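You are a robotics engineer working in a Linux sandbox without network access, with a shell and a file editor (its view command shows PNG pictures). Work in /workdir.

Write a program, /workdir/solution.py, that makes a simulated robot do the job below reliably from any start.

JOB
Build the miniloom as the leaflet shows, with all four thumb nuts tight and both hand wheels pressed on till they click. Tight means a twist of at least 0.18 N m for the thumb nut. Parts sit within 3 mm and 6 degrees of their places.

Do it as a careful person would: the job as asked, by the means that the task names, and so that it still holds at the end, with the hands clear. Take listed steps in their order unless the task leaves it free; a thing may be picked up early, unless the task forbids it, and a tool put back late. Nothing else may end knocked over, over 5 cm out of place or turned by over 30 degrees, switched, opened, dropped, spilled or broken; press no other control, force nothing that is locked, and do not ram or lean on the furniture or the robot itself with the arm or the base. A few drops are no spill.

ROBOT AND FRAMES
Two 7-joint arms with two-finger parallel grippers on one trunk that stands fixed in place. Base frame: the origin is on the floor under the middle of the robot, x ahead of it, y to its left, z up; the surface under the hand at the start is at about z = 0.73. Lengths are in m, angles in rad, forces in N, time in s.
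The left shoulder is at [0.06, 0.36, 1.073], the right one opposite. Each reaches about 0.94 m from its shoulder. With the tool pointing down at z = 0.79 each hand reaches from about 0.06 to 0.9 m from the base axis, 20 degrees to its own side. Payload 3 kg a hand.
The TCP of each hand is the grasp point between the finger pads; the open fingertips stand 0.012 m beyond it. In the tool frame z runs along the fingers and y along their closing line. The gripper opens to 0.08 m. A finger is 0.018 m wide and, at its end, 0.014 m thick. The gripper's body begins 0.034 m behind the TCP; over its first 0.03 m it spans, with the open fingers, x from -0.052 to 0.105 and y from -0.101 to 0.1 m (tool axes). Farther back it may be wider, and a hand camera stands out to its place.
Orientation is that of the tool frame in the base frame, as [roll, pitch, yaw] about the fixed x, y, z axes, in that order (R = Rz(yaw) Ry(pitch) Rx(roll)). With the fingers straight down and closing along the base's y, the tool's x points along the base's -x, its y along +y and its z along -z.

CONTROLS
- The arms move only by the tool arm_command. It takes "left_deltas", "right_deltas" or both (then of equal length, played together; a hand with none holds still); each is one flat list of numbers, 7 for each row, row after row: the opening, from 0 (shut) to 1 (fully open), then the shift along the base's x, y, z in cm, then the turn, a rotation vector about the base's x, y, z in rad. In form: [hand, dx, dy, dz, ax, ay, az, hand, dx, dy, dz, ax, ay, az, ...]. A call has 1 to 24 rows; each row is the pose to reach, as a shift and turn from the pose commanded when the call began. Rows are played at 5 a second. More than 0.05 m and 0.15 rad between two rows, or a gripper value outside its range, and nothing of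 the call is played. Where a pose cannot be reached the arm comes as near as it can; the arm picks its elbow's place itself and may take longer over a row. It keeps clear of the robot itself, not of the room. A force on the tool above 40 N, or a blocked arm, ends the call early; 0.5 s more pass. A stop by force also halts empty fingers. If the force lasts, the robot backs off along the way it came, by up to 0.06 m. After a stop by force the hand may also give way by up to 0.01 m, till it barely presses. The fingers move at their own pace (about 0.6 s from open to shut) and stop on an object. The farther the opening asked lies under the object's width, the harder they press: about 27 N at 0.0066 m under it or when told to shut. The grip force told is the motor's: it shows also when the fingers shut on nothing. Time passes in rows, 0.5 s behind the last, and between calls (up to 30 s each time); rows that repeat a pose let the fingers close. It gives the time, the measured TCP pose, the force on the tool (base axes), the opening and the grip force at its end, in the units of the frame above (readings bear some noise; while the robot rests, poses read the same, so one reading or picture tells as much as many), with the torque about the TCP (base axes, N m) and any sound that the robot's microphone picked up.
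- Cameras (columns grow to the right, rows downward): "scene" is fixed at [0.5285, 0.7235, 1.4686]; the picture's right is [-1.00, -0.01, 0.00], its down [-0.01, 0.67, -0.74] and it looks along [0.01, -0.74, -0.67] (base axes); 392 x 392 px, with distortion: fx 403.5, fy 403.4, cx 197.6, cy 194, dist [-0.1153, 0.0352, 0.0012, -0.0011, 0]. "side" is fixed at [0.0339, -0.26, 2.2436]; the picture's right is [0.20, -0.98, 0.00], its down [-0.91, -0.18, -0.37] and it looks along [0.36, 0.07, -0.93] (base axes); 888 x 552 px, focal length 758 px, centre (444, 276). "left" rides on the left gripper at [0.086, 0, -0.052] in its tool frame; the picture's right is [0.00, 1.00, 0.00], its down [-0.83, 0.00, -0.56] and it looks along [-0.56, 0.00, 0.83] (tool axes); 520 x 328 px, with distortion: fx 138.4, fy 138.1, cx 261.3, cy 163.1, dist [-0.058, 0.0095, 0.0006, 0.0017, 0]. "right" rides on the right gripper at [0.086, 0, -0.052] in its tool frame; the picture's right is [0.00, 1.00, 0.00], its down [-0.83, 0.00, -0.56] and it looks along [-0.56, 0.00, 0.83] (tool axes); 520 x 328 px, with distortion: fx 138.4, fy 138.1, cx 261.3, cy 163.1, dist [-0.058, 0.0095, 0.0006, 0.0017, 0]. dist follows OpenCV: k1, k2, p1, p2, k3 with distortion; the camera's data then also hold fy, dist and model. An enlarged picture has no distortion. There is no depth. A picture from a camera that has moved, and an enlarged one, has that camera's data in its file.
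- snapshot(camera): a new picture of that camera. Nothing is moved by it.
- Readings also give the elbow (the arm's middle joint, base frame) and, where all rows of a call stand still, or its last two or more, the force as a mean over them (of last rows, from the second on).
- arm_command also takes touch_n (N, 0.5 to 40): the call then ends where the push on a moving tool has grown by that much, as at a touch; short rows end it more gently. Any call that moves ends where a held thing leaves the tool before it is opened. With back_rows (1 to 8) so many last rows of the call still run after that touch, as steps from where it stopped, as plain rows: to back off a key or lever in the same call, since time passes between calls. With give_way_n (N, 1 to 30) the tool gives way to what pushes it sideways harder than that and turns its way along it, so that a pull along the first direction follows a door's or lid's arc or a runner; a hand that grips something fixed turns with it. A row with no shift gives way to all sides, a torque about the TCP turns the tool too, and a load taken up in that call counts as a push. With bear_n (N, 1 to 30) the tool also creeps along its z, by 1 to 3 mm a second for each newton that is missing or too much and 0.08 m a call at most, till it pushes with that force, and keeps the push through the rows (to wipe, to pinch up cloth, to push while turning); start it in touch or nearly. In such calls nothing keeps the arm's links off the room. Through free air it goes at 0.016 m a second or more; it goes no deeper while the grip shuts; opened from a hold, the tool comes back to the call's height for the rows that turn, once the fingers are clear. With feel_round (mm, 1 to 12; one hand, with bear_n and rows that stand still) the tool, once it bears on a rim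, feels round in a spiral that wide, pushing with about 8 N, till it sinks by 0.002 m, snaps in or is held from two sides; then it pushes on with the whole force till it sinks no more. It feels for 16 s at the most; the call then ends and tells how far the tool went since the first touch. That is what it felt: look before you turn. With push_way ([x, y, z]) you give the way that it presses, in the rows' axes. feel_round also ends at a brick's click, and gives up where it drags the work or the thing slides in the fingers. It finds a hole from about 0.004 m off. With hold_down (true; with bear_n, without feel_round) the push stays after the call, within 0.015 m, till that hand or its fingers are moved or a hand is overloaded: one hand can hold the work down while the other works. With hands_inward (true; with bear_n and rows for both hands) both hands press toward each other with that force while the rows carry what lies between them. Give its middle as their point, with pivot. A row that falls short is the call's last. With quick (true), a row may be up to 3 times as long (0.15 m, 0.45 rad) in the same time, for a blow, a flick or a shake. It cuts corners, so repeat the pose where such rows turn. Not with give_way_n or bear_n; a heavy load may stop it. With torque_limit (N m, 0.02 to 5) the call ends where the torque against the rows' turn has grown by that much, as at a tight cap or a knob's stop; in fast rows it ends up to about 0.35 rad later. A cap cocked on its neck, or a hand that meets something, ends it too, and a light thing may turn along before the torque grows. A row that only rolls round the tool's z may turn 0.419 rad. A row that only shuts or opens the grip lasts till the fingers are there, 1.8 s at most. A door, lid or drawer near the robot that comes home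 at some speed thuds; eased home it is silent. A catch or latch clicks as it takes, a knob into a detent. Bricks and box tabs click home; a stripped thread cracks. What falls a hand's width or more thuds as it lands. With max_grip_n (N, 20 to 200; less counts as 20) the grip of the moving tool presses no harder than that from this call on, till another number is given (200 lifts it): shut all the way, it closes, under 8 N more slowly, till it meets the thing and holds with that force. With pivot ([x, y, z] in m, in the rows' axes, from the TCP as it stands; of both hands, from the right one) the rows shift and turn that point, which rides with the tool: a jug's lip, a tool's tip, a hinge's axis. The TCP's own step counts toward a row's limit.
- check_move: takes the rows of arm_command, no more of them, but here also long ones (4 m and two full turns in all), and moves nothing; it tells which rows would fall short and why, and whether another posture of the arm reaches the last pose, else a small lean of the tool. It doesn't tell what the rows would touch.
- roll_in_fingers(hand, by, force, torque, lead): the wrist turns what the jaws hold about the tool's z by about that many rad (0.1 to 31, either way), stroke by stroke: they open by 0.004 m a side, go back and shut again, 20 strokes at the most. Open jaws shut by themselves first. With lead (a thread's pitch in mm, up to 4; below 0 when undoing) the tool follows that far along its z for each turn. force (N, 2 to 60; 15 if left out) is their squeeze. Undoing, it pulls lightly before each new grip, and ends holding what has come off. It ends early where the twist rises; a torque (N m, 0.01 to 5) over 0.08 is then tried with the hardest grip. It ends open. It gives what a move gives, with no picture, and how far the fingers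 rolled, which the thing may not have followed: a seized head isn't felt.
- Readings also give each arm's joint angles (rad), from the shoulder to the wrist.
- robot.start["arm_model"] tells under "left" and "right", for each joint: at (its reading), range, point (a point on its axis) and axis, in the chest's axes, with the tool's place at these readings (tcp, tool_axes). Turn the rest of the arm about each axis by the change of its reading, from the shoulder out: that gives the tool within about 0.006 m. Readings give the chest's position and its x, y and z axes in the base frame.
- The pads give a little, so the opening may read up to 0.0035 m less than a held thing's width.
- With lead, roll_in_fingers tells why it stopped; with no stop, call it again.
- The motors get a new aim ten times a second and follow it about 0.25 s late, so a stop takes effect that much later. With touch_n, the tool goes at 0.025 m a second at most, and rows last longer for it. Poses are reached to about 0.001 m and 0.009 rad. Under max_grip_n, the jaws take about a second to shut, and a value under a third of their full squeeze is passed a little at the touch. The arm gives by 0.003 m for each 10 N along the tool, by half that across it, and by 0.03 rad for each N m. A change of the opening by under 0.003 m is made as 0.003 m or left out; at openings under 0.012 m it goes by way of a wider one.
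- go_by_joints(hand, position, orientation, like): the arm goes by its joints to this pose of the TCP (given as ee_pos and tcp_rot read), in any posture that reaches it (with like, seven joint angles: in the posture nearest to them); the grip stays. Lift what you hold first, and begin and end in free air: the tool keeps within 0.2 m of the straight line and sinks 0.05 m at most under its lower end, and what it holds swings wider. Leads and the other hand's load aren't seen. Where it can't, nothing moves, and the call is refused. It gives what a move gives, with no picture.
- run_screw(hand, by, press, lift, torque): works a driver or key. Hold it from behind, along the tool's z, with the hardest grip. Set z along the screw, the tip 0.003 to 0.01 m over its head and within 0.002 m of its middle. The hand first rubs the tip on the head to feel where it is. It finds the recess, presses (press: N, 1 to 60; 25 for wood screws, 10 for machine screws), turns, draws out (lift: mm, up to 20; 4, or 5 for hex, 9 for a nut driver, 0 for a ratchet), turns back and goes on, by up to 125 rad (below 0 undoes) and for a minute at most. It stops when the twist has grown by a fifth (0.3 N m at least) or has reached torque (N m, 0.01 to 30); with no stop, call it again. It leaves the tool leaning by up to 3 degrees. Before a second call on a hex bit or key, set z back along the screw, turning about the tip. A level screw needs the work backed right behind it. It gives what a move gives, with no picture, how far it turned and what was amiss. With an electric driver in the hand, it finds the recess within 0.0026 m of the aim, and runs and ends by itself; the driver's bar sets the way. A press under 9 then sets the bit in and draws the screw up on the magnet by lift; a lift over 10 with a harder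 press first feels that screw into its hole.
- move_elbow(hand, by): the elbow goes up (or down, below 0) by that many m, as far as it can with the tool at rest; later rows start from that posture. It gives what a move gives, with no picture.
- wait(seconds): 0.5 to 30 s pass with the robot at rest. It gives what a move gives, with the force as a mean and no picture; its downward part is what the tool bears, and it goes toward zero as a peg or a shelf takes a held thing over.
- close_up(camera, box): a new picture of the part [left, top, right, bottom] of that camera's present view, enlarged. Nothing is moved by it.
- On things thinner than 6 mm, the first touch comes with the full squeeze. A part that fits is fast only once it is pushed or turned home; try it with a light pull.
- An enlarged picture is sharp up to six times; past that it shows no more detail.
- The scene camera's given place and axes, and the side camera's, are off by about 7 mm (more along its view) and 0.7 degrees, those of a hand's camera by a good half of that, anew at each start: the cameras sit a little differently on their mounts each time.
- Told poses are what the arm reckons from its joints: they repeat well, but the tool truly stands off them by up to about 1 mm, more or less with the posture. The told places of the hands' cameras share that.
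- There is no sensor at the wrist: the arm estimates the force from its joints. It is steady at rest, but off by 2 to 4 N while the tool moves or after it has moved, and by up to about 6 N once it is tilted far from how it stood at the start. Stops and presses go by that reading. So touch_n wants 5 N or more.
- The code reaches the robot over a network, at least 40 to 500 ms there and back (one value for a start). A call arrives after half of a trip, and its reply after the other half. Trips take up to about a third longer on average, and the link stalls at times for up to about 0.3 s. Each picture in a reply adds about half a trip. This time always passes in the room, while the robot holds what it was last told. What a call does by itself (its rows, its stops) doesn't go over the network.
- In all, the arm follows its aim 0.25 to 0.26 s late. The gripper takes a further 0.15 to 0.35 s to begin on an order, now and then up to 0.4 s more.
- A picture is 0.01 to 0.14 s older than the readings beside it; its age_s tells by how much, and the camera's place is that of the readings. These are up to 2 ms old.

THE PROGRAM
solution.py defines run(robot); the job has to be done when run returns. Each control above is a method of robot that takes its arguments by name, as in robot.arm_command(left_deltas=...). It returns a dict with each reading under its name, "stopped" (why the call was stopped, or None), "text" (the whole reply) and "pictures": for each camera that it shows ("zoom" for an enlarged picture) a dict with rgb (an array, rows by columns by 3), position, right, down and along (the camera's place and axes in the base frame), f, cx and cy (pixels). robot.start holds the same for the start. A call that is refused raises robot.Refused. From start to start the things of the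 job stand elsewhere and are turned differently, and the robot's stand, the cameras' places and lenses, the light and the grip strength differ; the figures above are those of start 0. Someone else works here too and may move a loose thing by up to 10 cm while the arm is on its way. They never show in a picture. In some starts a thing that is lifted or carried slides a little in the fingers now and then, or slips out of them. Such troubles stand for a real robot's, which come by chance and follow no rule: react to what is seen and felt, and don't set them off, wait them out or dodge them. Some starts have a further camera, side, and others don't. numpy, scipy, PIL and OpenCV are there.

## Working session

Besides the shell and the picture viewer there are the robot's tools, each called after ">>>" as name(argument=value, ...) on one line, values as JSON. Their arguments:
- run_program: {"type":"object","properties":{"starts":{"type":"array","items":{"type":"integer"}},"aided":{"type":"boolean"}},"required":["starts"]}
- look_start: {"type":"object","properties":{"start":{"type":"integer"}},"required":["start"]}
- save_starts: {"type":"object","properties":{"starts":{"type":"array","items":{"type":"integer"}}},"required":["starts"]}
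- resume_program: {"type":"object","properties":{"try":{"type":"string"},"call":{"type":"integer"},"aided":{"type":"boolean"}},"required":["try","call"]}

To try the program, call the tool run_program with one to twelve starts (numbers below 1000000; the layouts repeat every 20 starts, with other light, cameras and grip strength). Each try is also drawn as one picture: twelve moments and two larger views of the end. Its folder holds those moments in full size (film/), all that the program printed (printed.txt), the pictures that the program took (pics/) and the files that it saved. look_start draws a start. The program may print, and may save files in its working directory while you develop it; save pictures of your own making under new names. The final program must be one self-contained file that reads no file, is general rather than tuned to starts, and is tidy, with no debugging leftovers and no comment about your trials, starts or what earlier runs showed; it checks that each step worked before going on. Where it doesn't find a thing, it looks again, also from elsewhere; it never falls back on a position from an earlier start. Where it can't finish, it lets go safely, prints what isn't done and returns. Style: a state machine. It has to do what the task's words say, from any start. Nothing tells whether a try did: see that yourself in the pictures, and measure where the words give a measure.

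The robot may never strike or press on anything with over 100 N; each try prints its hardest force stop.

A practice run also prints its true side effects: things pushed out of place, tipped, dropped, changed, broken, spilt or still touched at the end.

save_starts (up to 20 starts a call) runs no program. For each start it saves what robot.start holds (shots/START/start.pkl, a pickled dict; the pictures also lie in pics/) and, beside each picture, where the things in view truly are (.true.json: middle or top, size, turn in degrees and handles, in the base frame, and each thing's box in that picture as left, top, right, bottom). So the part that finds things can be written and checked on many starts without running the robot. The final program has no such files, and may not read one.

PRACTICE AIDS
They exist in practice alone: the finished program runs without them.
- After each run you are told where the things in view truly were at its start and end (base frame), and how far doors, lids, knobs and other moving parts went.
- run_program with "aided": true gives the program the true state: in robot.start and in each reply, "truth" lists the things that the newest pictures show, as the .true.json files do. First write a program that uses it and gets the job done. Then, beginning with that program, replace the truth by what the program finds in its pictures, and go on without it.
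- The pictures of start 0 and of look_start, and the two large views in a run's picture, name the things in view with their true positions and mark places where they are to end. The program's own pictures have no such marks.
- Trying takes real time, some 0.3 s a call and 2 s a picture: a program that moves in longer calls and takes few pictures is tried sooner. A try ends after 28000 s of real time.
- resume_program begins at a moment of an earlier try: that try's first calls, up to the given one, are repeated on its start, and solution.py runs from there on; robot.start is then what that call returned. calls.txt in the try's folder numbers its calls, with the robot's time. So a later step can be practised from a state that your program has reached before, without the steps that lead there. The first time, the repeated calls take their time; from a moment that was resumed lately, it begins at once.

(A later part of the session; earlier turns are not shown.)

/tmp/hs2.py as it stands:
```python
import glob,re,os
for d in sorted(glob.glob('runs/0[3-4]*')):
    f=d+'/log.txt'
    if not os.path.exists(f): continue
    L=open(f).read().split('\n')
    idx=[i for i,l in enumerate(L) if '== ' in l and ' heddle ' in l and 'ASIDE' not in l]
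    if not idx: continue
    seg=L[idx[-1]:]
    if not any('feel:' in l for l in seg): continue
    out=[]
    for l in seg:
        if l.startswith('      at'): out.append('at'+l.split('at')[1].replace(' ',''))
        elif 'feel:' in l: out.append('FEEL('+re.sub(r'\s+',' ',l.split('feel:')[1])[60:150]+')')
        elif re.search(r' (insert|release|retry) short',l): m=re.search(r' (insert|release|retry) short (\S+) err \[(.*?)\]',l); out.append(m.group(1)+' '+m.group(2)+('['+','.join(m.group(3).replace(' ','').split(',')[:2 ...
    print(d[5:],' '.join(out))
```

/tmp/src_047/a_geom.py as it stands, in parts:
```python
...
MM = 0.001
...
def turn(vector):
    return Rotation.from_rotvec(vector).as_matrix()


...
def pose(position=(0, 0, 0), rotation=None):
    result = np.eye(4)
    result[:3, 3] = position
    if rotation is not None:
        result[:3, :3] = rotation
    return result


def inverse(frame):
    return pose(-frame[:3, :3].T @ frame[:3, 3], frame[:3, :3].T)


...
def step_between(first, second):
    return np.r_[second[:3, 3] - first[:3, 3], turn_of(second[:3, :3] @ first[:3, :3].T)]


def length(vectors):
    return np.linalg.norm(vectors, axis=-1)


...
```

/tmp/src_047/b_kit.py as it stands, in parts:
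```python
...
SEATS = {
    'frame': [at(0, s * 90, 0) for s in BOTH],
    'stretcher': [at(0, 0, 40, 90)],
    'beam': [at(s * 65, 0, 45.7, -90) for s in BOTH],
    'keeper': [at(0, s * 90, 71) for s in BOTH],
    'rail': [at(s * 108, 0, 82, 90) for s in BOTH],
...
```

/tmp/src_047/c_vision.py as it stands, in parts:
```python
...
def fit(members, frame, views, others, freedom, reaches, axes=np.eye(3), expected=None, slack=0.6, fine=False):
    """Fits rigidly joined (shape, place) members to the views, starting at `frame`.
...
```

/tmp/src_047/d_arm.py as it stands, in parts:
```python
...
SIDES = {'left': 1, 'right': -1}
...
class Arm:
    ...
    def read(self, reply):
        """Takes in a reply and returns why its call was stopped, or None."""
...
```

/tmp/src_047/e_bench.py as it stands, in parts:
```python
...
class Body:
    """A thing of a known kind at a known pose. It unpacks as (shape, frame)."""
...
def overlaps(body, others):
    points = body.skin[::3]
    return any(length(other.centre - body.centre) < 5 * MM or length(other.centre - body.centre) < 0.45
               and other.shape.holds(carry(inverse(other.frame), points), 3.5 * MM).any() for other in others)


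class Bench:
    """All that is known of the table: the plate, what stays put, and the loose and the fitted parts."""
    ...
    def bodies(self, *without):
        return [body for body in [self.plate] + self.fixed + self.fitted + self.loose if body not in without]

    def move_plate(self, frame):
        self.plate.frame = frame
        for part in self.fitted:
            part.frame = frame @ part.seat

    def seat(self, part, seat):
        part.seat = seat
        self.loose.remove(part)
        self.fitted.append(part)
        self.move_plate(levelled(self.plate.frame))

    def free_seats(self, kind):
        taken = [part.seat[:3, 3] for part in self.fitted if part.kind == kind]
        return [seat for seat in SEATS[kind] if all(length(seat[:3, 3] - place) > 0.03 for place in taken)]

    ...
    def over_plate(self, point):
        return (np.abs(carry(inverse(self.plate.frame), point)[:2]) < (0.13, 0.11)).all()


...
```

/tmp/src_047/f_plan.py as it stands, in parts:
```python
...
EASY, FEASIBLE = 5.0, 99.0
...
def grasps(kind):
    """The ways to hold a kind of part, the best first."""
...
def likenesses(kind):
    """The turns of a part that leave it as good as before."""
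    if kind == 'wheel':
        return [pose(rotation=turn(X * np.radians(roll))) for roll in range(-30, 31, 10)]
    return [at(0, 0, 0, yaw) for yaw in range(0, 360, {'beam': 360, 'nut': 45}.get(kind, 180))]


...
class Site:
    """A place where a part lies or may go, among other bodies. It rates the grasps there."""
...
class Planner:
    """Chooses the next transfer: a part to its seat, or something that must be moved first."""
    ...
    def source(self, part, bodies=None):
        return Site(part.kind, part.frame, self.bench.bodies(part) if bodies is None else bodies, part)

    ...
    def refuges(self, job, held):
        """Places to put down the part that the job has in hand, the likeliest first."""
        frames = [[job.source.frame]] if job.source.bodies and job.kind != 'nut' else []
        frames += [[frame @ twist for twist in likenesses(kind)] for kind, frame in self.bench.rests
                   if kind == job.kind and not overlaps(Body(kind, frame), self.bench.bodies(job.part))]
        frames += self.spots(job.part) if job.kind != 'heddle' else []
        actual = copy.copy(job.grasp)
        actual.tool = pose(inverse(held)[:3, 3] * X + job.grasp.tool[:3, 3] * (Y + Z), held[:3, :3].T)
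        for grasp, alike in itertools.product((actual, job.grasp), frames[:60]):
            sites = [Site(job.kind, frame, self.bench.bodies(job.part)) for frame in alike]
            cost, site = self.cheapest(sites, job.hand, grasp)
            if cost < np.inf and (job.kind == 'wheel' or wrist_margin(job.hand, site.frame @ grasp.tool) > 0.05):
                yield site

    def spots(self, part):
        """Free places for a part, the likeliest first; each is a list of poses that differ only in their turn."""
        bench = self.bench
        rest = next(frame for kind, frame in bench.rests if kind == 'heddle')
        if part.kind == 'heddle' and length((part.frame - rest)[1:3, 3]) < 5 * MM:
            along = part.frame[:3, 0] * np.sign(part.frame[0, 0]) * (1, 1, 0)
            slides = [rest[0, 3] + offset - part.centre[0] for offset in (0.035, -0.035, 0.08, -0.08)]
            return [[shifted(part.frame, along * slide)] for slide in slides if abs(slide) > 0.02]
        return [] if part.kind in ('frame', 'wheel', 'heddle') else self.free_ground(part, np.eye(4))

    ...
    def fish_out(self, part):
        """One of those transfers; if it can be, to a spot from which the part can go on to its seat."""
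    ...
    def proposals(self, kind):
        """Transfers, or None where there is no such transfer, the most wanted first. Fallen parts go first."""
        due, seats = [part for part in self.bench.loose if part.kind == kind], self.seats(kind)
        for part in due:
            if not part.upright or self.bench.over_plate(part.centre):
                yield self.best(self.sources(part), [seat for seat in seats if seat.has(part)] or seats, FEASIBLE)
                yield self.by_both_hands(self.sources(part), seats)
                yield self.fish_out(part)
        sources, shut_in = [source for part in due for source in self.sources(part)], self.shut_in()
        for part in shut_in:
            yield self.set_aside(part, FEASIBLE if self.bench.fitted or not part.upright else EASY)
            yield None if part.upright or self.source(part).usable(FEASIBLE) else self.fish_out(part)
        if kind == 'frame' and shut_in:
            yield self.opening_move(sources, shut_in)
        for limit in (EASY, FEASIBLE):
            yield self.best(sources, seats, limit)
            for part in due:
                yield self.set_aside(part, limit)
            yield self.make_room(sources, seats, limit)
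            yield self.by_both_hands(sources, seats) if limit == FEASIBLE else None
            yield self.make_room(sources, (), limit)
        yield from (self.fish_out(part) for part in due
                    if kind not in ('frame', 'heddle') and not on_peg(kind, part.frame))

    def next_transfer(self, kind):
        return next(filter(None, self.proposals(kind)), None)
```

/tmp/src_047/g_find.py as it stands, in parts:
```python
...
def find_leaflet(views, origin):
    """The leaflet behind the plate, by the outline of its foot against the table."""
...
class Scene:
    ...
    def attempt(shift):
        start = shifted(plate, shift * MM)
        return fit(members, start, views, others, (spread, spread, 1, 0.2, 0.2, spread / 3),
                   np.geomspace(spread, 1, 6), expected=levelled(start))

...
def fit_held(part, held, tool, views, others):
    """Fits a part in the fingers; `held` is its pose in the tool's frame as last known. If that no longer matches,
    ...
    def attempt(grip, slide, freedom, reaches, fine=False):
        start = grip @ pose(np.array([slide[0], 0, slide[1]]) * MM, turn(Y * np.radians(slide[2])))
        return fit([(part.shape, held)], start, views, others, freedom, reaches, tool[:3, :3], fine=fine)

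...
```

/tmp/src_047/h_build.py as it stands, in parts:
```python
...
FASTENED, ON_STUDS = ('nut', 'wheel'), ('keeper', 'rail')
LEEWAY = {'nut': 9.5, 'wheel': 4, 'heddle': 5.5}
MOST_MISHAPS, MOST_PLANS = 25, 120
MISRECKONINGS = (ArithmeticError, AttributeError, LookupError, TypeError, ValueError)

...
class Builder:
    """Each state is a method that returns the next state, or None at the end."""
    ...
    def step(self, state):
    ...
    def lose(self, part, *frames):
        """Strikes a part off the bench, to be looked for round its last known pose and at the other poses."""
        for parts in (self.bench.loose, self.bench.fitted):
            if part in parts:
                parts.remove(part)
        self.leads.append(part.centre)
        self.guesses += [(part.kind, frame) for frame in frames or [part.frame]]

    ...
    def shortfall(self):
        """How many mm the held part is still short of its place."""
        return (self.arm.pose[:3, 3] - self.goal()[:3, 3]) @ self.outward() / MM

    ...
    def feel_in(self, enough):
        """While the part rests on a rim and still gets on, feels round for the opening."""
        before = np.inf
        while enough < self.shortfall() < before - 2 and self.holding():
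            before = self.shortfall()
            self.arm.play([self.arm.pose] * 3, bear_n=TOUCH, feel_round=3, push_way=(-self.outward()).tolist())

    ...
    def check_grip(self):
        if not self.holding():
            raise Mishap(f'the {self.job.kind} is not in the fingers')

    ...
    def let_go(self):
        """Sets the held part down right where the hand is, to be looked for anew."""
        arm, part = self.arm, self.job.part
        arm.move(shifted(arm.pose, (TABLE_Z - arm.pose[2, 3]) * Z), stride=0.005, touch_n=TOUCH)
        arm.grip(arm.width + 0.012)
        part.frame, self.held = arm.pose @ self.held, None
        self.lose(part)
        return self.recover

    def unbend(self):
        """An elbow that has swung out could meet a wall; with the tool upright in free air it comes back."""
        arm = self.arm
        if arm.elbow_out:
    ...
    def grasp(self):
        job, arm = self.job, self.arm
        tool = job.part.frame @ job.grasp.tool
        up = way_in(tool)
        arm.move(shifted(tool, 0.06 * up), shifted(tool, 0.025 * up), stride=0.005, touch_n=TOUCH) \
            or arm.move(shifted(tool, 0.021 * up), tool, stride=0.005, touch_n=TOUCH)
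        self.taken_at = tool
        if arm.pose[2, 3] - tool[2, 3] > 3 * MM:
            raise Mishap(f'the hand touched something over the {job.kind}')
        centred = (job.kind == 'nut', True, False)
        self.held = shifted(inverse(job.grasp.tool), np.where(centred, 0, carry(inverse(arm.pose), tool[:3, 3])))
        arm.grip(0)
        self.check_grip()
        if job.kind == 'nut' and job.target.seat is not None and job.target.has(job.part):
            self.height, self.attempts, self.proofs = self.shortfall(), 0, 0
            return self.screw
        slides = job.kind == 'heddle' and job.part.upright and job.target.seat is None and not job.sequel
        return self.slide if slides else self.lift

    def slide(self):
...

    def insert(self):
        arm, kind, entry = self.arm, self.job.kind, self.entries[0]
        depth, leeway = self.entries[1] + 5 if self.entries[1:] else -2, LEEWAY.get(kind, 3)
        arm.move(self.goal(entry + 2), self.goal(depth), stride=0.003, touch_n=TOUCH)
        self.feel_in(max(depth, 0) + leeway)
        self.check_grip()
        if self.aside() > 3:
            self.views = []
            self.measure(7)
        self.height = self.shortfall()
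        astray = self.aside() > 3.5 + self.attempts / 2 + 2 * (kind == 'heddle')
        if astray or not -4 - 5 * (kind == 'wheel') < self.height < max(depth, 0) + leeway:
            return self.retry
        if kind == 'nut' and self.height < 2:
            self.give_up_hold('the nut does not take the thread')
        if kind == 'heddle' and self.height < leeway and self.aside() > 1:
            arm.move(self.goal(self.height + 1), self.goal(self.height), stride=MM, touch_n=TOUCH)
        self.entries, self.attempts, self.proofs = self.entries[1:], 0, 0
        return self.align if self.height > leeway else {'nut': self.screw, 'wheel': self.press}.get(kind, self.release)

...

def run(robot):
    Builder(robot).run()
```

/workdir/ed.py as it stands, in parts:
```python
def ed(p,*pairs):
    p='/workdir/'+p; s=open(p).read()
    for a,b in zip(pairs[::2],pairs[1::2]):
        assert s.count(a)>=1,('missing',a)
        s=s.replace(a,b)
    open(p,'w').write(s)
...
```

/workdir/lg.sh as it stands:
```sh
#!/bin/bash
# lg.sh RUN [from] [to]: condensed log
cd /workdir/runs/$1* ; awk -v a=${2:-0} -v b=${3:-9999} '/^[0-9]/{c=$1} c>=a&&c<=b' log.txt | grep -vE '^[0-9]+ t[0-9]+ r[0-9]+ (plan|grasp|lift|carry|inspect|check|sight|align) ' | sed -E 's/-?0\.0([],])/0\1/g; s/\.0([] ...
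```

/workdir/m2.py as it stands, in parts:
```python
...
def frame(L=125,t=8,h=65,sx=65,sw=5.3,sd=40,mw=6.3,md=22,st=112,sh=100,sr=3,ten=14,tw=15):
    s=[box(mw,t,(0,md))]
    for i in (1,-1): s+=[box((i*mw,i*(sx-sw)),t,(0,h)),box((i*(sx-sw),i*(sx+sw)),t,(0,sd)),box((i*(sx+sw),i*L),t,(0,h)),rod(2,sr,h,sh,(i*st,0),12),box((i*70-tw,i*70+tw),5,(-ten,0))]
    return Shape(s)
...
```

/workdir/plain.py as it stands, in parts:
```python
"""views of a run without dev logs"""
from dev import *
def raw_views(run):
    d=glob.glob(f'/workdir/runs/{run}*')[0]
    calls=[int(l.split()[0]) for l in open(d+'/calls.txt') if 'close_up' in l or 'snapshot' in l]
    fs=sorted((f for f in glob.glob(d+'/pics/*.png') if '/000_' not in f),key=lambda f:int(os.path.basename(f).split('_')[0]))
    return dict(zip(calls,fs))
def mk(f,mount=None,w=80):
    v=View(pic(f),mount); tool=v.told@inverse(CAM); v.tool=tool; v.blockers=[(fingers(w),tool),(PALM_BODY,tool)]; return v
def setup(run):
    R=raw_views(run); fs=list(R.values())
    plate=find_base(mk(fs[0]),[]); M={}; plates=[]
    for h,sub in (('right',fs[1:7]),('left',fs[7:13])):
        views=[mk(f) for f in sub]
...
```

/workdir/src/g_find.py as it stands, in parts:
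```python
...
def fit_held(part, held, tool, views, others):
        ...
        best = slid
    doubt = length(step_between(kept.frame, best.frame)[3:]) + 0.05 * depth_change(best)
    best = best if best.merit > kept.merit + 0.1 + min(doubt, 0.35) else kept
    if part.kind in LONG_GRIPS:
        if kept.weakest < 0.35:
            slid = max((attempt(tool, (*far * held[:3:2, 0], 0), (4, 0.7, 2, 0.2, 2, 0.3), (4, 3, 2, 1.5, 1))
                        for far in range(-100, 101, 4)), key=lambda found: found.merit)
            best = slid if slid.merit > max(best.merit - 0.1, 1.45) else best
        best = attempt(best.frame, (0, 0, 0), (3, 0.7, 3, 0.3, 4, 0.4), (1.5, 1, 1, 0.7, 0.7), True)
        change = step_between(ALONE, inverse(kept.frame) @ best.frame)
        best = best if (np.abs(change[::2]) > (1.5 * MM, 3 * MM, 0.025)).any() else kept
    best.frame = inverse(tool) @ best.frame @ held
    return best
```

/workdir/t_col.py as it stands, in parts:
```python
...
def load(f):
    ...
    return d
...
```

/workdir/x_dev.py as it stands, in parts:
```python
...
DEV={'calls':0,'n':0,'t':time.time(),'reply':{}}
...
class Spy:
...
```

View /tmp/m1.png

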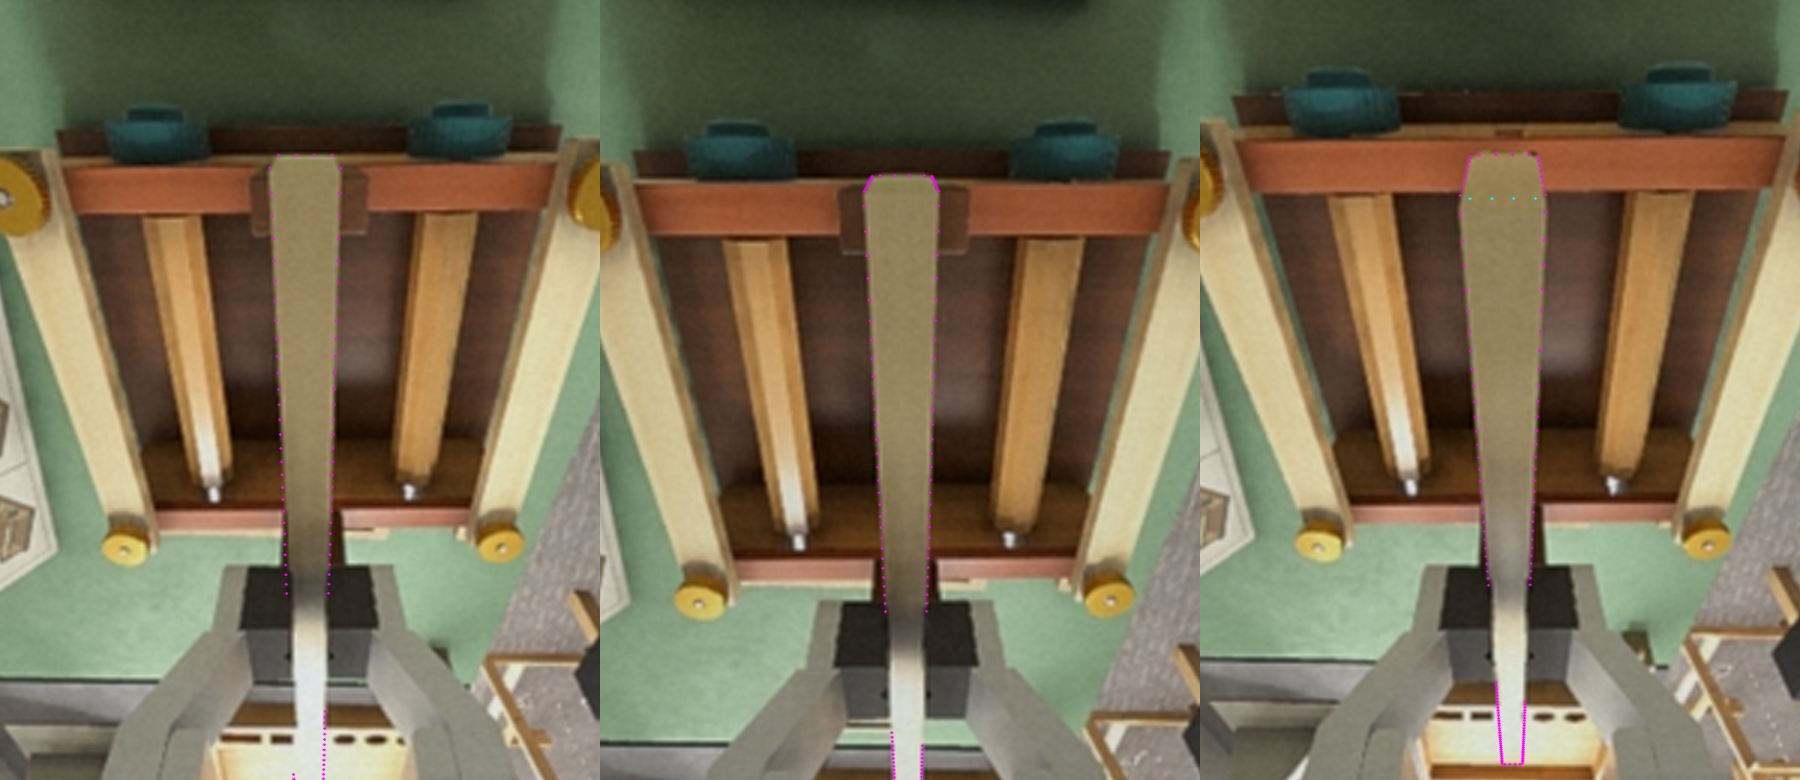

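```bash
cd /workdir
sed -n '/^class Edges/,/^def robust_step/p' src/c_vision.py; sed -n '/^class Fit/,/^def /p' src/c_vision.py | head -30
cat > /tmp/a.py <<'E'
from plain import *
import pickle
R=raw_views('047_start450'); M,plate=pickle.load(open('/tmp/s450.pkl','rb'))
bench=Bench(pose((.555,-.028,.75),turn(Z*.0427)))
for k in list(SEATS)[:-1]:
    for s in SEATS[k]:
        b=Body(k,np.eye(4)); bench.loose.append(b); bench.seat(b,s)
g=[x for x in grasps('heddle') if x.cost<.01][0]
part=Body('heddle',np.eye(4)); held=inverse(g.tool)
for c in (744,746):
    v=mk(R[c],M['right'],7); tool=v.tool
    print(c)
    for z in (-4,0,4,8,12):
        row=[]
        for p in (-6,-3,0,3,6):
            best=None
            for x in (-6,0,6):
                start=tool@pose(np.array([x,0,z])*MM,turn(Y*np.radians(p)))
                F=fit([(part.shape,held)],start,[v],bench.fitted,(4,.5,3,.2,4,.3),(4,3,2,1.5,1),tool[:3,:3])
                F=fit([(part.shape,held)],F.frame,[v],bench.fitted,(3,.7,3,.3,4,.4),(1.5,1,1,.7,.7),tool[:3,:3],fine=True)
                if best is None or F.merit>best.merit: best=F
            s=step_between(np.eye(4),inverse(tool)@best.frame)*1e3
            row.append(f'{best.merit:.2f}({s[0]:.0f},{s[2]:.0f},{s[4]:.0f})'.ljust(20))
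        print(z,*row)
E
python3 /tmp/a.py
```

```text
class Edges:
    """The edge points of one body that one view shows, to be matched with the picture."""

    def __init__(self, view, shape, frame, others):
        self.view, self.shape = view, shape
        index, outline = shape.edges_seen_from(carry(inverse(frame), view.eye))
        points = carry(frame, shape.points[index])
        keep = view.project(points)[1]
        keep[keep] = view.unhidden(points[keep], others)
        self.index, self.outline = index[keep], outline[keep]

    def match(self, frame, reach):
        """For each point: its place, the way across its edge, how far off (m) the picture's
        edge lies that way, the size of a pixel there, and the edge's strength."""
        view = self.view
        points = carry(frame, self.shape.points[self.index])
        tangents = self.shape.tangents[self.index] @ frame[:3, :3].T
        across = unit(np.cross(tangents, points - view.eye))
        pixels = view.project(points)[0]
        along = unit(view.project(points + 1e-4 * tangents)[0] - pixels)
        normal = along[:, ::-1] * (1, -1)
        scale = ((view.project(points + 1e-4 * across)[0] - pixels) * normal).sum(1) / 1e-4
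        normal, scale = normal * np.sign(scale)[:, None], np.maximum(np.abs(scale), 1)
        span = np.clip(reach * scale, 2, 40)
        steps = np.arange(-np.ceil(span.max()) - 2, np.ceil(span.max()) + 3)
        line = pixels[:, None] + steps[None, :, None] * normal[:, None]
        profile = sum(sample(view.contrast, line + side * along[:, None]) for side in (-1.0, 0.0, 1.0)) / 3
        slope = length(profile[:, 2:] - profile[:, :-2])
        slope /= profile[:, :, 0].mean(1, keepdims=True) + 40
        before, middle, after, steps = slope[:, :-2], slope[:, 1:-1], slope[:, 2:], steps[2:-2]
        peaks = (middle >= before) & (middle > after) & (np.abs(steps) <= span[:, None])
        best = np.argmax(peaks * np.sqrt(middle) * np.exp(-(steps / span[:, None]) ** 2), 1)
        pick = np.arange(len(best)), best
        bend = np.minimum(before[pick] + after[pick] - 2 * middle[pick], -1e-9)
        offset = steps[best] + np.clip(0.5 * (before[pick] - after[pick]) / bend, -0.5, 0.5)
        return points, across, offset / scale, 1 / scale, middle[pick] * peaks[pick]

    def equations(self, frame, reach, fine=False):
        """Points, ways across, misses and their weights. `fine` takes the shape's sizes to be exact."""
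        points, across, miss, pixel, strength = self.match(frame, reach)
        trust = np.clip(strength / 0.1 - 0.2, 0, 1) * np.where(self.outline, 1, 0.3)
        doubt = np.hypot(0.3 * pixel, 0.04 * MM) if fine else np.hypot(pixel, 0.5 * MM)
        return points, across, miss, trust / doubt ** 2


def robust_step(rows, miss, weight, scale, stiffness, strayed):
class Fit:
    """The outcome of fitting shapes to pictures. `quality` is the share of their outline
    that the pictures confirm, `weakest` that share for the worst confirmed direction."""

    def __init__(self, frame, matches, slack):
        self.frame, self.quality, self.weakest, self.count = frame, 0.0, 0.0, 0
        if not matches:
            return
        _, across, miss, pixel, strength = (np.concatenate(column) for column in zip(*matches))
        self.count = len(miss)
        if self.count < 10:
            return
        good = np.clip(strength / 0.06 - 0.5, 0, 1) * np.exp(-(miss / (slack * MM + 0.6 * pixel)) ** 4)
        self.quality = good.mean()
        bearing = (across @ frame[:3, :3]) ** 2
        self.weakest = ((good @ bearing + 0.3) / (bearing.sum(0) + 0.6)).min()

    @property
    def merit(self):
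        return self.quality + self.weakest


def fit(members, frame, views, others, freedom, reaches, axes=np.eye(3), expected=None, slack=0.6, fine=False):
744
-4 1.43(5,3,-78)        1.41(5,6,-35)        1.39(5,5,-42)        1.43(5,7,-17)        1.25(4,9,40)        
0 1.36(5,5,-42)        1.35(5,5,-42)        1.32(5,5,-41)        1.42(5,5,-42)        1.29(4,10,43)       
4 1.34(5,5,-42)        1.34(5,5,-50)        1.36(5,5,-41)        1.32(3,10,52)        1.35(4,10,44)       
8 1.37(4,10,42)        1.41(4,10,44)        1.36(4,10,45)        1.35(4,10,54)        1.32(3,10,56)       
12 1.41(4,10,44)        1.35(5,6,-39)        1.31(4,10,45)        1.30(4,10,50)        1.33(4,10,51)       
746
-4 1.70(4,9,37)         1.69(4,9,38)         1.69(4,9,38)         1.64(5,7,-10)        1.64(4,10,50)       
0 1.60(4,9,36)         1.69(4,9,39)         1.64(4,10,42)        1.61(4,10,43)        1.59(4,10,44)       
4 1.67(4,10,41)        1.68(4,10,42)        1.66(4,9,36)         1.69(4,10,44)        1.66(4,10,45)       
8 1.66(4,9,33)         1.69(4,10,44)        1.67(4,10,45)        1.67(4,10,56)        1.58(4,10,46)       
12 1.69(4,10,44)        1.67(4,10,45)        1.63(4,10,47)        1.63(4,10,51)        1.65(4,10,57)       
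```

```bash
cd /workdir; cat > /tmp/b.py <<'E'
exec(open('/tmp/a.py').read().split('for c in')[0])
v=mk(R[746],M['right'],7); tool=v.tool
for s in ((5,5,-42),(5,6,-35),(5,3,-35),(4,3,-35),(3,3,-35),(2,0,-35),(0,0,-35),(6,7,-35)):
    h=pose(np.array([s[0],0,s[1]])*MM,turn(Y*s[2]*MM))@held
    K=fit([(part.shape,h)],tool,[v],bench.fitted,(1.5,.7,1,.3,1,.4),(2.5,2,1.5,1,1),tool[:3,:3])
    F=fit_held(part,h,tool,[v],bench.fitted)
    print(s,'kept',r1([K.quality,K.weakest],2),r1(step_between(np.eye(4),inverse(tool)@K.frame@h@inverse(held))*1e3),'->',r1([F.quality,F.weakest],2),r1(step_between(np.eye(4),F.frame@inverse(held))*1e3))
for c in (744,746,752,754,759):
    v=mk(R[c],M['right'],7); print(c,r1(v.tool[:3,3]*1e3),r1(v.tool[2,0],3))
E
python3 /tmp/b.py; sed -n 740,760p runs/047_start450/calls.txt
```

```text
(5, 5, -42) kept [0.9, 0.65] [5.0, -0.1, 5.1, 0.0, -40.5, -0.1] -> [0.96, 0.7] [4.4, -0.0, 8.4, -0.2, 12.9, -1.6]
(5, 6, -35) kept [0.88, 0.64] [4.9, -0.1, 6.1, 0.0, -32.9, -1.0] -> [0.95, 0.71] [4.2, -0.0, 9.2, -0.3, 31.8, -1.4]
(5, 3, -35) kept [0.87, 0.64] [5.0, -0.1, 3.3, -0.0, -37.9, 0.1] -> [0.97, 0.7] [4.5, -0.0, 8.2, -0.1, 10.4, -1.5]
(4, 3, -35) kept [0.87, 0.64] [5.0, -0.1, 3.3, -0.0, -36.8, -0.0] -> [0.95, 0.69] [4.6, -0.0, 7.7, -0.2, -3.1, -1.8]
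(3, 3, -35) kept [0.76, 0.48] [3.8, -0.1, 3.3, -0.0, -37.7, 0.4] -> [0.96, 0.72] [4.1, -0.0, 9.9, -0.4, 45.3, -1.1]
(2, 0, -35) kept [0.71, 0.58] [3.8, -0.1, 0.4, -0.1, -39.3, 0.1] -> [0.98, 0.73] [4.1, -0.1, 9.8, -0.4, 43.3, -1.1]
(0, 0, -35) kept [0.68, 0.44] [1.0, -0.1, 0.4, -0.1, -39.8, 0.3] -> [0.92, 0.71] [4.1, -0.0, 9.8, -0.5, 43.6, -1.2]
(6, 7, -35) kept [0.87, 0.64] [5.3, -0.1, 7.0, 0.0, -32.3, -1.0] -> [0.95, 0.71] [4.2, -0.0, 9.3, -0.3, 32.8, -1.4]
744 [556.4, -53.2, 977.7] 0.003
746 [555.6, -47.7, 966.8] 0.035
752 [556.3, -52.6, 966.4] -0.055
754 [556.1, -50.9, 969.6] -0.169
759 [556.3, -52.2, 907.8] -0.203
740 1633.6 s arm_command
741 1635.7 s arm_command
742 1640.8 s arm_command
743 1642.0 s arm_command
744 1642.4 s close_up
745 1645.6 s arm_command
746 1645.9 s close_up
747 1647.5 s arm_command
748 1651.3 s arm_command
749 1659.7 s arm_command
750 1677.2 s arm_command
751 1681.4 s arm_command
752 1681.8 s close_up
753 1685.2 s arm_command
754 1685.6 s close_up
755 1687.6 s arm_command
756 1692.9 s arm_command
757 1694.2 s arm_command
758 1696.4 s arm_command
759 1696.8 s close_up
760 1699.4 s arm_command
```

```bash
cd /workdir; cat > /tmp/c.py <<'E'
from plain import *
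import pickle
g=[x for x in grasps('heddle') if x.cost<.01][0]
part=Body('heddle',np.eye(4)); held=inverse(g.tool)
for d in sorted(glob.glob('runs/047_*')):
    run=d[5:]; R,M,bench,sv=setup(run)
    cs=list(R)[-9:] if '450' not in run else [744,746]
    for c in cs:
        v=mk(R[c],M['right'],7); tool=v.tool
        if not (v.rgb.shape[0]>v.rgb.shape[1]*.5 and abs(tool[1,0])>.9 and length((tool[:3,3]-bench.plate.centre)[:2])<.06 and (abs(tool[2,3]-.963)<.008 or abs(tool[2,3]-.895)<.008)): continue
        K=fit([(part.shape,held)],tool,[v],[],(1.5,.7,1,.3,1,.4),(2.5,2,1.5,1,1),tool[:3,:3]); out=[]; F=K
        for i in range(5):
            F=fit([(part.shape,held)],F.frame,[v],[],(3,.7,3,.3,4,.4),(1.5,1,1,.7,.7),tool[:3,:3],fine=True)
            s=step_between(np.eye(4),inverse(tool)@F.frame)*1e3; out.append(f'({s[0]:.1f},{s[2]:.1f},{s[4]:.0f})')
        print(run[9:],c,f'z {tool[2,3]*1e3:.0f} tp {tool[2,0]*1e3:.0f} q {F.quality:.2f}',*out,flush=True)
E
python3 /tmp/c.py
```

```text
441 789 z 962 tp -8 q 0.98 (0.1,0.2,20) (0.1,0.2,20) (0.1,0.2,20) (0.1,0.2,20) (0.1,0.2,20)
441 794 z 897 tp -18 q 0.99 (0.1,0.1,20) (0.1,0.1,20) (0.1,0.1,20) (0.1,0.1,20) (0.1,0.1,20)
442 849 z 957 tp -13 q 0.79 (3.3,-2.9,7) (3.5,-3.1,15) (3.4,-2.3,14) (3.5,-3.1,16) (3.4,-2.3,14)
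442 854 z 893 tp -22 q 0.93 (2.0,-4.2,-19) (3.5,-3.2,5) (3.5,-2.7,8) (3.5,-3.1,6) (3.5,-2.7,8)
443 804 z 960 tp -5 q 0.94 (-0.3,-1.0,4) (-0.3,-1.0,3) (-0.3,-1.0,4) (-0.3,-1.0,3) (-0.3,-1.0,4)
443 809 z 896 tp -5 q 1.00 (-0.2,-1.2,1) (-0.2,-1.3,1) (-0.3,-1.3,1) (-0.3,-1.3,1) (-0.3,-1.2,1)
444 846 z 961 tp 2 q 1.00 (-0.3,-0.5,2) (-0.3,-0.5,2) (-0.3,-0.5,2) (-0.3,-0.5,2) (-0.3,-0.5,2)
444 851 z 896 tp 3 q 1.00 (-0.3,-0.7,0) (-0.3,-0.7,0) (-0.3,-0.7,0) (-0.3,-0.7,0) (-0.3,-0.7,0)
445 747 z 960 tp -10 q 0.97 (-0.1,-1.0,17) (-0.1,-1.0,17) (-0.1,-1.0,17) (-0.1,-1.0,17) (-0.1,-1.0,17)
445 752 z 896 tp -11 q 1.00 (-0.1,-1.2,14) (-0.1,-1.3,14) (-0.1,-1.3,14) (-0.1,-1.3,14) (-0.1,-1.3,14)Traceback (most recent call last):
  File "/tmp/c.py", line 6, in <module>
    run=d[5:]; R,M,bench,sv=setup(run)
                            ~~~~~^^^^^
  File "/workdir/plain.py", line 15, in setup
    starts=[shifted(plate,0.012*way) for way in (0*X,X,-X,Y,-Y)]
            ~~~~~~~^^^^^^^^^^^^^^^^^
  File "/workdir/src/a_geom.py", line 50, in shifted
    return pose(frame[:3, 3] + shift, frame[:3, :3])
                ~~~~~^^^^^^^
TypeError: 'NoneType' object is not subscriptable
```

```bash
cd /workdir; sed -i "s/runs\/0\[3-4\]\*/runs\/02*/" /tmp/hs2.py; python3 /tmp/hs2.py | sed -E 's/FEEL\([^)]*\)/FEEL/g' | cut -c1-330
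```

```text
024_start37 insert 83.2 insert 20.3 at[0.7,-0.5,8.9] FEEL: it sank and bears again, or is held from two si) at[-0.1,3.1,0.7] release 0.7[-0.1,3.1]
024_start42 insert 82.9 insert 19.6 at[0.6,-0.5,13.9] FEEL release 1.6[-0.5,-0.8]
027_start54 insert 83.1 insert 19.8 at[0.2,-1.4,18.8] at[0.7,-1.8,17.3] FEEL: it sank and bears again, or is held from two si) at[-0.9,-4.7,6.6] FEEL: it sank and bears again, or is held from two s) at[-2.1,-4.8,6.3] insert 19.3 at[1.1,-2.4,16.5] FEEL: it sank and bears again, or is held from two s) at[-0.2,-4.8,6.4] FEEL: it sa
027_start55 insert 82.8 at[1.2,-0.7,29.2] FEEL: it sank a) at[0.5,2.8,24.3] FEEL: it sank an) at[1.4,3.6,12.7] insert 83.0 insert 20.9 at[0.9,2.3,19.1] at[0.9,2.4,18.9] FEEL: it sank a) at[1.4,-1.5,0.5] release 0.5[1.4,-1.5]
027_start57 insert 83.0 insert 20.9 at[0.7,-2.2,18.9] at[0.7,-2.2,18.7] FEEL: it sank and bears again, or is held from two s) at[0.7,-3.4,2.1] release 2.1[0.7,-3.4]
027_start58 insert 83.0 insert 22.1 at[0.6,-3.0,17.1] at[1.1,-3.0,17.1] FEEL: it sank and bears again, or is held from two si) at[0.6,-3.4,2.0] release 2.0[0.6,-3.4]
027_start63 insert 83.2 insert 20.6 at[0.4,2.4,17.7] at[0.5,2.4,17.7] FEEL at[0.2,2.0,0.5] release 0.5[0.2,2.0]
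029_start60 insert 82.4 insert 20.4 at[0.1,-3.7,13.5] FEEL: it sank and bears again, or is held from two s) at[1.0,-2.1,1.6] release 1.6[1.0,-2.1]
029_start68 insert 82.8 insert 19.7 at[0.3,-2.6,17.3] at[0.6,-3.0,16.8] FEEL: it sank and bears again, or is held from two si) at[-4.1,0.5,3.2] FEEL: it sank and bears again, or is held from two si) at[-1.0,-3.4,1.3] insert 18.6 at[0.8,-3.1,19.6] at[1.6,-2.9,20.4] FEEL: it sank and bears again, or is held from two ) at[1.4,-4.7,
029_start74 insert 84.7 insert 18.4 at[0.1,-0.2,3.5] FEEL insert 20.1 at[-0.1,-0.0,3.5] FEEL insert 16.6 at[0.2,-0.0,1.0] release 1.0[0.2,-0.0]
029_start77 insert 83.8 insert 17.8 at[0.2,-0.0,4.0] FEEL insert 19.3 at[-0.4,2.0,13.9] FEEL: it san) at[-1.4,1.2,8.0] FEEL: it sank) at[-2.2,2.8,2.4] release 2.4[-2.2,2.8]
029_start78 insert 83.7 insert 19.7 at[0.4,0.4,3.0] FEEL insert 20.0 at[0.3,-2.7,16.2] at[1.6,-3.6,14.0] FEEL: it sank and bears again, or is held from two si) at[0.5,-1.8,2.4] release 2.4[0.5,-1.8]
```

```bash
cd /workdir; cat ed.py; cat > /tmp/e.py <<'E'
from ed import *
ed('g_find',"""        best = attempt(best.frame, (0, 0, 0), (3, 0.7, 3, 0.3, 4, 0.4), (1.5, 1, 1, 0.7, 0.7), True)
""","""        for _ in range(4):
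            best = attempt(best.frame, (0, 0, 0), (3, 0.7, 3, 0.3, 4, 0.4), (1.5, 1, 1, 0.7, 0.7), True)
""")
E
sed -n 1,12p build.sh
```

```text
def ed(p,*pairs):
    p='/workdir/'+p; s=open(p).read()
    for a,b in zip(pairs[::2],pairs[1::2]):
        assert s.count(a)>=1,('missing',a)
        s=s.replace(a,b)
    open(p,'w').write(s)
def sub(p,start,end,new):
    p='/workdir/'+p; s=open(p).read(); i=s.index(start); j=s.index(end,i+1) if end else len(s)
    open(p,'w').write(s[:i]+new+s[j:])
#!/bin/bash
cd /workdir; cat src/*.py "$@" > solution.py; python3 -m py_compile solution.py
```

```bash
cd /workdir; cat > /tmp/e.py <<'E'
from ed import *
ed('src/g_find.py',"""        best = attempt(best.frame, (0, 0, 0), (3, 0.7, 3, 0.3, 4, 0.4), (1.5, 1, 1, 0.7, 0.7), True)
""","""        for _ in range(4):
            best = attempt(best.frame, (0, 0, 0), (3, 0.7, 3, 0.3, 4, 0.4), (1.5, 1, 1, 0.7, 0.7), True)
""")
ed('src/e_bench.py',"""    def free_seats(self, kind):
""","""    def unseat(self, part):
        part.seat = None
        self.fitted.remove(part)
        self.loose.append(part)

    def free_seats(self, kind):
""")
ed('src/f_plan.py',"""        frames += [[frame @ twist for twist in likenesses(kind)] for kind, frame in self.bench.rests
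                   if kind == job.kind and not overlaps(Body(kind, frame), self.bench.bodies(job.part))]
        frames += self.spots(job.part) if job.kind != 'heddle' else []
""","""        frames += self.free_rests(job.part) + (self.spots(job.part) if job.kind != 'heddle' else [])
""","""    def spots(self, part):
""","""    def free_rests(self, part):
        return [[frame @ twist for twist in likenesses(kind)] for kind, frame in self.bench.rests
                if kind == part.kind and not overlaps(Body(kind, frame), self.bench.bodies(part))]

    def spots(self, part):
""","""        due, seats = [part for part in self.bench.loose if part.kind == kind], self.seats(kind)
""","""        for part in self.bench.loose:
            if (kind, part.kind) == ('block', 'heddle') and self.bench.over_plate(part.centre):
                rests = [Site('heddle', frame, self.bench.bodies(part)) for frame in sum(self.free_rests(part), [])]
                yield self.best([self.source(part)], rests, FEASIBLE) or self.fish_out(part)
                return
        due, seats = [part for part in self.bench.loose if part.kind == kind], self.seats(kind)
""","""the most wanted first. Fallen parts go first.\"\"\"""","""the most wanted first. Fallen parts go first;
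        a block can't go in before the heddle is out of the loom.\"\"\"""")
ed('src/h_build.py',"""        slides = job.kind == 'heddle' and job.part.upright and job.target.seat is None and not job.sequel
        return self.slide if slides else self.lift
""","""        in_rest = job.kind == 'heddle' and job.part.upright and not self.bench.over_plate(job.part.centre)
        return self.slide if in_rest and job.target.seat is None and not job.sequel else self.lift
""","""        self.feel_in(max(depth, 0) + leeway)
        self.check_grip()
""","""        if kind != 'heddle' or self.shortfall() < FOOT_PAST_BLOCKS:
            self.feel_in(max(depth, 0) + leeway)
        self.check_grip()
""","""LEEWAY = {'nut': 9.5, 'wheel': 4, 'heddle': 5.5}
""","""LEEWAY = {'nut': 9.5, 'wheel': 4, 'heddle': 5.5}
FOOT_PAST_BLOCKS = 40
""","""            self.lose(part)
        return self.unbend

    def finish""","""            self.lose(part)
        if job.kind == 'heddle' and job.part in self.bench.fitted and self.bench.free_seats('block'):
            self.bench.unseat(job.part)
        return self.unbend

    def finish""","""    def insert(self):
""","""    def insert(self):
        \"\"\"Lowers the part to its next entry or its seat. The heddle is not rubbed on a block, which would topple.\"\"\"
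""")
E
python3 /tmp/e.py; cat > /tmp/d.py <<'E'
from plain import *
import pickle,base64
R,M,bench,sv=setup('047_start450')
L=find_leaflet(sv,bench.origin)
s=dict(M={k:v.tolist() for k,v in M.items()},origin=bench.plate.frame.tolist(),leaf=L.frame.tolist())
open('/tmp/x450.py','w').write('S450='+repr(s)+'''
def run(robot):
    robot=Spy(robot); B=Builder(robot); DEV['calls']=AT; DEV['B']=B
    for h in SIDES: B.arms[h].mount=np.array(S450['M'][h])
    b=B.bench=Bench(np.array(S450['origin'])); b.fixed.append(Body('leaflet',np.array(S450['leaf']))); B.planner=Planner(b)
    b.move_plate(pose((.555,-.028,.75),turn(Z*.0427)))
    for k in list(SEATS)[:-1]:
        for s in SEATS[k]:
            p=Body(k,np.eye(4)); b.loose.append(p); b.seat(p,s)
    B.arm=B.arms['right']; B.arm.opening=B.arm.width
    h=Body('heddle',b.rests[0][1]); b.loose.append(h)
    if AT>750:
        B.job=B.planner.next_transfer('heddle'); b.seat(h,B.job.target.seat); state=B.check
    else:
        B.job=B.planner.next_transfer('heddle'); b.loose.remove(h); B.leads=[h.centre]; state=B.plan
    while state: state=B.step(state)
''')
E
python3 /tmp/d.py; grep -n "class Arm" -A8 src/d_arm.py | head -12; (echo AT=774; cat /tmp/x450.py) > /tmp/x450a.py; ./build.sh x_dev.py /tmp/x450a.py; ls /tmp/src_047
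```

```text
63:class Arm:
64-    """One arm with its gripper and camera. Moves count from the measured pose, which evens out sag."""
65-
66-    def __init__(self, robot, hand):
67-        self.robot, self.hand = robot, hand
68-        self.opening, self.mount, self.sounds = FULL_OPENING, np.eye(4), ''
69-        self.read(robot.start)
70-        self.lens = View(robot.start['pictures'][hand])
71-        self.lens_tool = self.pose
a_geom.py
b_kit.py
c_vision.py
d_arm.py
e_bench.py
f_plan.py
g_find.py
h_build.py
```

```bash
cd /workdir; sed -i "s/    robot=Spy(robot); B=Builder(robot); /    robot=Spy(robot); r=dict(robot.wait(seconds=0.5)); r['pictures']={h:robot.snapshot(camera=h)['pictures'][h] for h in SIDES}; robot.start=r; B=Builder(robot); /" /tmp/x450.py; (echo AT=773; cat /tmp/x450.py) > /tmp/x450a.py; ./build.sh x_dev.py /tmp/x450a.py; tail -14 solution.py | cut -c1-200
```

```text
    robot=Spy(robot); r=dict(robot.wait(seconds=0.5)); r['pictures']={h:robot.snapshot(camera=h)['pictures'][h] for h in SIDES}; robot.start=r; B=Builder(robot); DEV['calls']=AT; DEV['B']=B
    for h in SIDES: B.arms[h].mount=np.array(S450['M'][h])
    b=B.bench=Bench(np.array(S450['origin'])); b.fixed.append(Body('leaflet',np.array(S450['leaf']))); B.planner=Planner(b)
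    b.move_plate(pose((.555,-.028,.75),turn(Z*.0427)))
    for k in list(SEATS)[:-1]:
        for s in SEATS[k]:
            p=Body(k,np.eye(4)); b.loose.append(p); b.seat(p,s)
    B.arm=B.arms['right']; B.arm.opening=B.arm.width
    h=Body('heddle',b.rests[0][1]); b.loose.append(h)
    if AT>750:
        B.job=B.planner.next_transfer('heddle'); b.seat(h,B.job.target.seat); state=B.check
    else:
        B.job=B.planner.next_transfer('heddle'); b.loose.remove(h); B.leads=[h.centre]; state=B.plan
    while state: state=B.step(state)
```

>>> resume_program(try="047_start450", call=773)

```text
start 450: the program ran to its end; ended at 1935 s after 99 calls; force stops 0; side effects: none; picture: runs/048_start450/film.png
truly, at the start (base frame, m): side frame middle [0.58, 0.145, 0.79], turned -90.0 degrees; keeper strip middle [0.583, 0.212, 0.735], turned -90.0 degrees; cross rail middle [0.615, 0.267, 0.736], turned 0.0 degrees; loom beam middle [0.552, 0.315, 0.743], turned -88.0 degrees; heddle block middle [0.379, -0.091, 0.76], turned 168.0 degrees; side frame middle [0.58, -0.215, 0.79], turned -90.0 degrees; keeper strip middle [0.676, -0.359, 0.735], turned -85.0 degrees; cross rail middle [0.537, -0.538, 0.736], turned 9.0 degrees; loom beam middle [0.577, -0.271, 0.743], turned -94.0 degrees; heddle block middle [0.367, 0.073, 0.76], turned -131.0 degrees; stretcher middle [0.58, 0.368, 0.747], turned 0.0 degrees; small heddle middle [0.58, -0.438, 0.773], turned 0.0 degrees; thumb nut middle [0.41, 0.225, 0.736], turned 123.0 degrees; thumb nut middle [0.541, 0.408, 0.736], turned -115.0 degrees; hand wheel middle [0.4, 0.34, 0.761], turned 90.0 degrees; thumb nut middle [0.413, -0.174, 0.736], turned -177.0 degrees
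truly, at the end (base frame, m): side frame middle [0.55, 0.062, 0.794], turned -87.0 degrees; keeper strip middle [0.55, 0.062, 0.821], turned -87.0 degrees; cross rail middle [0.447, -0.033, 0.832], turned -88.0 degrees; loom beam middle [0.62, -0.03, 0.795], turned 2.0 degrees; heddle block middle [0.558, -0.117, 0.847], turned 92.0 degrees; side frame middle [0.559, -0.118, 0.794], turned -87.0 degrees; keeper strip middle [0.558, -0.117, 0.821], turned 93.0 degrees; cross rail middle [0.662, -0.022, 0.832], turned 93.0 degrees; loom beam middle [0.49, -0.036, 0.795], turned 3.0 degrees; heddle block middle [0.551, 0.062, 0.847], turned 92.0 degrees; stretcher middle [0.555, -0.027, 0.775], turned -87.0 degrees; small heddle middle [0.554, -0.027, 0.841], turned 92.0 degrees; thumb nut middle [0.442, 0.057, 0.844], turned 152.0 degrees; thumb nut middle [0.658, 0.067, 0.844], turned 70.0 degrees; hand wheel middle [0.495, -0.139, 0.795], turned 3.0 degrees; thumb nut middle [0.666, -0.113, 0.844], turned 72.0 degrees
check: the block is not where it was put
The miniloom is built.
```

```bash
cd /workdir; W=150 ./lg.sh 048_start450 | grep -v "   loom" | head -70; (echo AT=732; cat /tmp/x450.py) > /tmp/x450a.py; sed -i 's/b.loose.remove(h); B.leads=\[h.centre\]; state=B.plan/state=B.plan/; s/h=Body(.heddle.,b.rests\[0\]\[1\])/h=Body("heddle",pose((.58,-.438,.814)))/' /tmp/x450a.py; ./build.sh x_dev.py /tmp/x450a.py
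```

```text
   locate block [0.77 0.9 0.43] [-0.3 0.2 0 0 0 -18.2]
   locate block [0.03 0.32 -0.56] [0.1 0.5 0 0 0 -5.1]
   locate heddle [0.77 0.97 0.83] [0.8 -0.6 0 0 0 4.2]
   locate block [0.18 0.39 -0.42] [-1.1 -0.1 0 0 0 9.2]
783 t1748 r2571 unbend 
783 t1748 r2571 search 
   cand block False [0.9 0.92 0.93] [567 -238 754] [0 1 0]
   MISSING [] 0
792 t1767 r2584 approach == right heddle mid -25 pitch 0 cost 0.6 from [0 7 132] to [25 -403 64] ASIDE
   locate heddle [0.72 0.97 0.81] [0.9 -0.8 0 0 0 6.3]
803 t1794 r2613 set_down short 40.2 err [0.3 -0.1 0 1.6 -2 0.4] F [-0.9 1.1 0.4] w 7.3
   held [0.88 0.63] 98 [-0.6 -0.5 4.3 0.7 -28.8 0.1]
805 t1797 r2617 release short 1.7 err [0.6 -0.8 0 -2.3 -2.8 0.3] F [-0.7 2.4 5.8] w 7.3
   locate heddle [0.93 1 0.84] [1.2 -0.9 0 0 0 -0.7]
808 t1802 r2621 unbend 
808 t1802 r2621 approach == right block mid 8 pitch -90 cost 6.6 from [11 -203 4] to [-106 20 312] HANDOVER
   locate block [0.61 0.86 -0.1] [0.2 1.1 -0.4 0 0 -8.3]
819 t1826 r2638 hand_over short 0.4 err [-0.2 0.4 0 0.9 2.7 -2.8] F [-0.7 -2.3 1] w 35.7
   held [0.89 0.82] 79 [-0.5 -0.8 -0.4 0.1 7.7 1.4]
   held [0.96 0.94] 73 [-0.3 -0.1 1 -0.4 -5.3 -0.2]
   held [0.97 0.85] 73 [-0.4 0.2 -0.1 0.1 2.3 0.5]
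   held [0.98 0.89] 71 [-0.6 -0.4 0 0.2 -0.7 -0.5]
836 t1866 r2686 insert short 11.8 err [0.4 -0.3 0 0.3 1.5 -3.4] F [-1 0.9 0.5] w 15.7 q [0.9 0.7 -0.2 1.6 0.1 0.9 0.7]
837 t1868 r2695 release short -0.4 err [0.7 -0.1 0 -1.6 -1.6 -2.4] F [0.5 0.5 4.1] w 15.7
   locate block [0.68 0.94 -0.1] [-0.4 -0.1 0 0 0 -11.4]
840 t1873 r2702 unbend 
840 t1873 r2702 approach == right heddle mid -25 pitch 0 cost 0.6 from [25 -403 64] to [-1 8 132] 
   reach: left hand out of reach approached as far as the arm can: row 1
   locate heddle [0.94 1 0.82] [0.7 -1 0.1 0 0 -1.3]
   held [0.84 0.68] 98 [0.7 -0.8 0.9 -2.4 47.7 1.6]
   held [0.89 0.69] 97 [-0.1 0 0 0 -0.1 -0.8]
858 t1910 r2728 insert short 80.7 err [0.3 0.4 0 -0.3 1.7 -2] F [-1.9 0.1 0.1] w 7.3 q [0.5 0.2 0 2.1 0 0.8 -1.1]
   held [0.99 0.74] 98 [0 -0.2 0 -0.1 -0.2 -1]
863 t1921 r2738 insert short 16.3 err [0.5 0.2 0 3.9 0.4 5] F [-1.5 -0.4 1.9] w 7.3 q [0.5 0.3 0.1 2.1 0 0.7 -1.1]
   stop: stopped in row 10 (right hand): touch
      at [-0.2 -0.1 2.7]
864 t1924 r2749 release short 2.7 err [-0.2 -0.1 0 1.9 0.3 -3] F [-1.3 -0.6 3.9] w 7.3
866 t1929 r2756 centre 
   locate block [0.67 0.76 0.47] [-0.2 0.4 0 0 0 -15.7]
   locate block [0.62 0.89 0.13] [-0.2 0.4 0 0 0 -14.7]
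   locate heddle [0.86 0.97 0.82] [-0.2 0.4 0 0 0 -3.9]
868 t1929 r2757 unbend 
868 t1929 r2757 finish 
```

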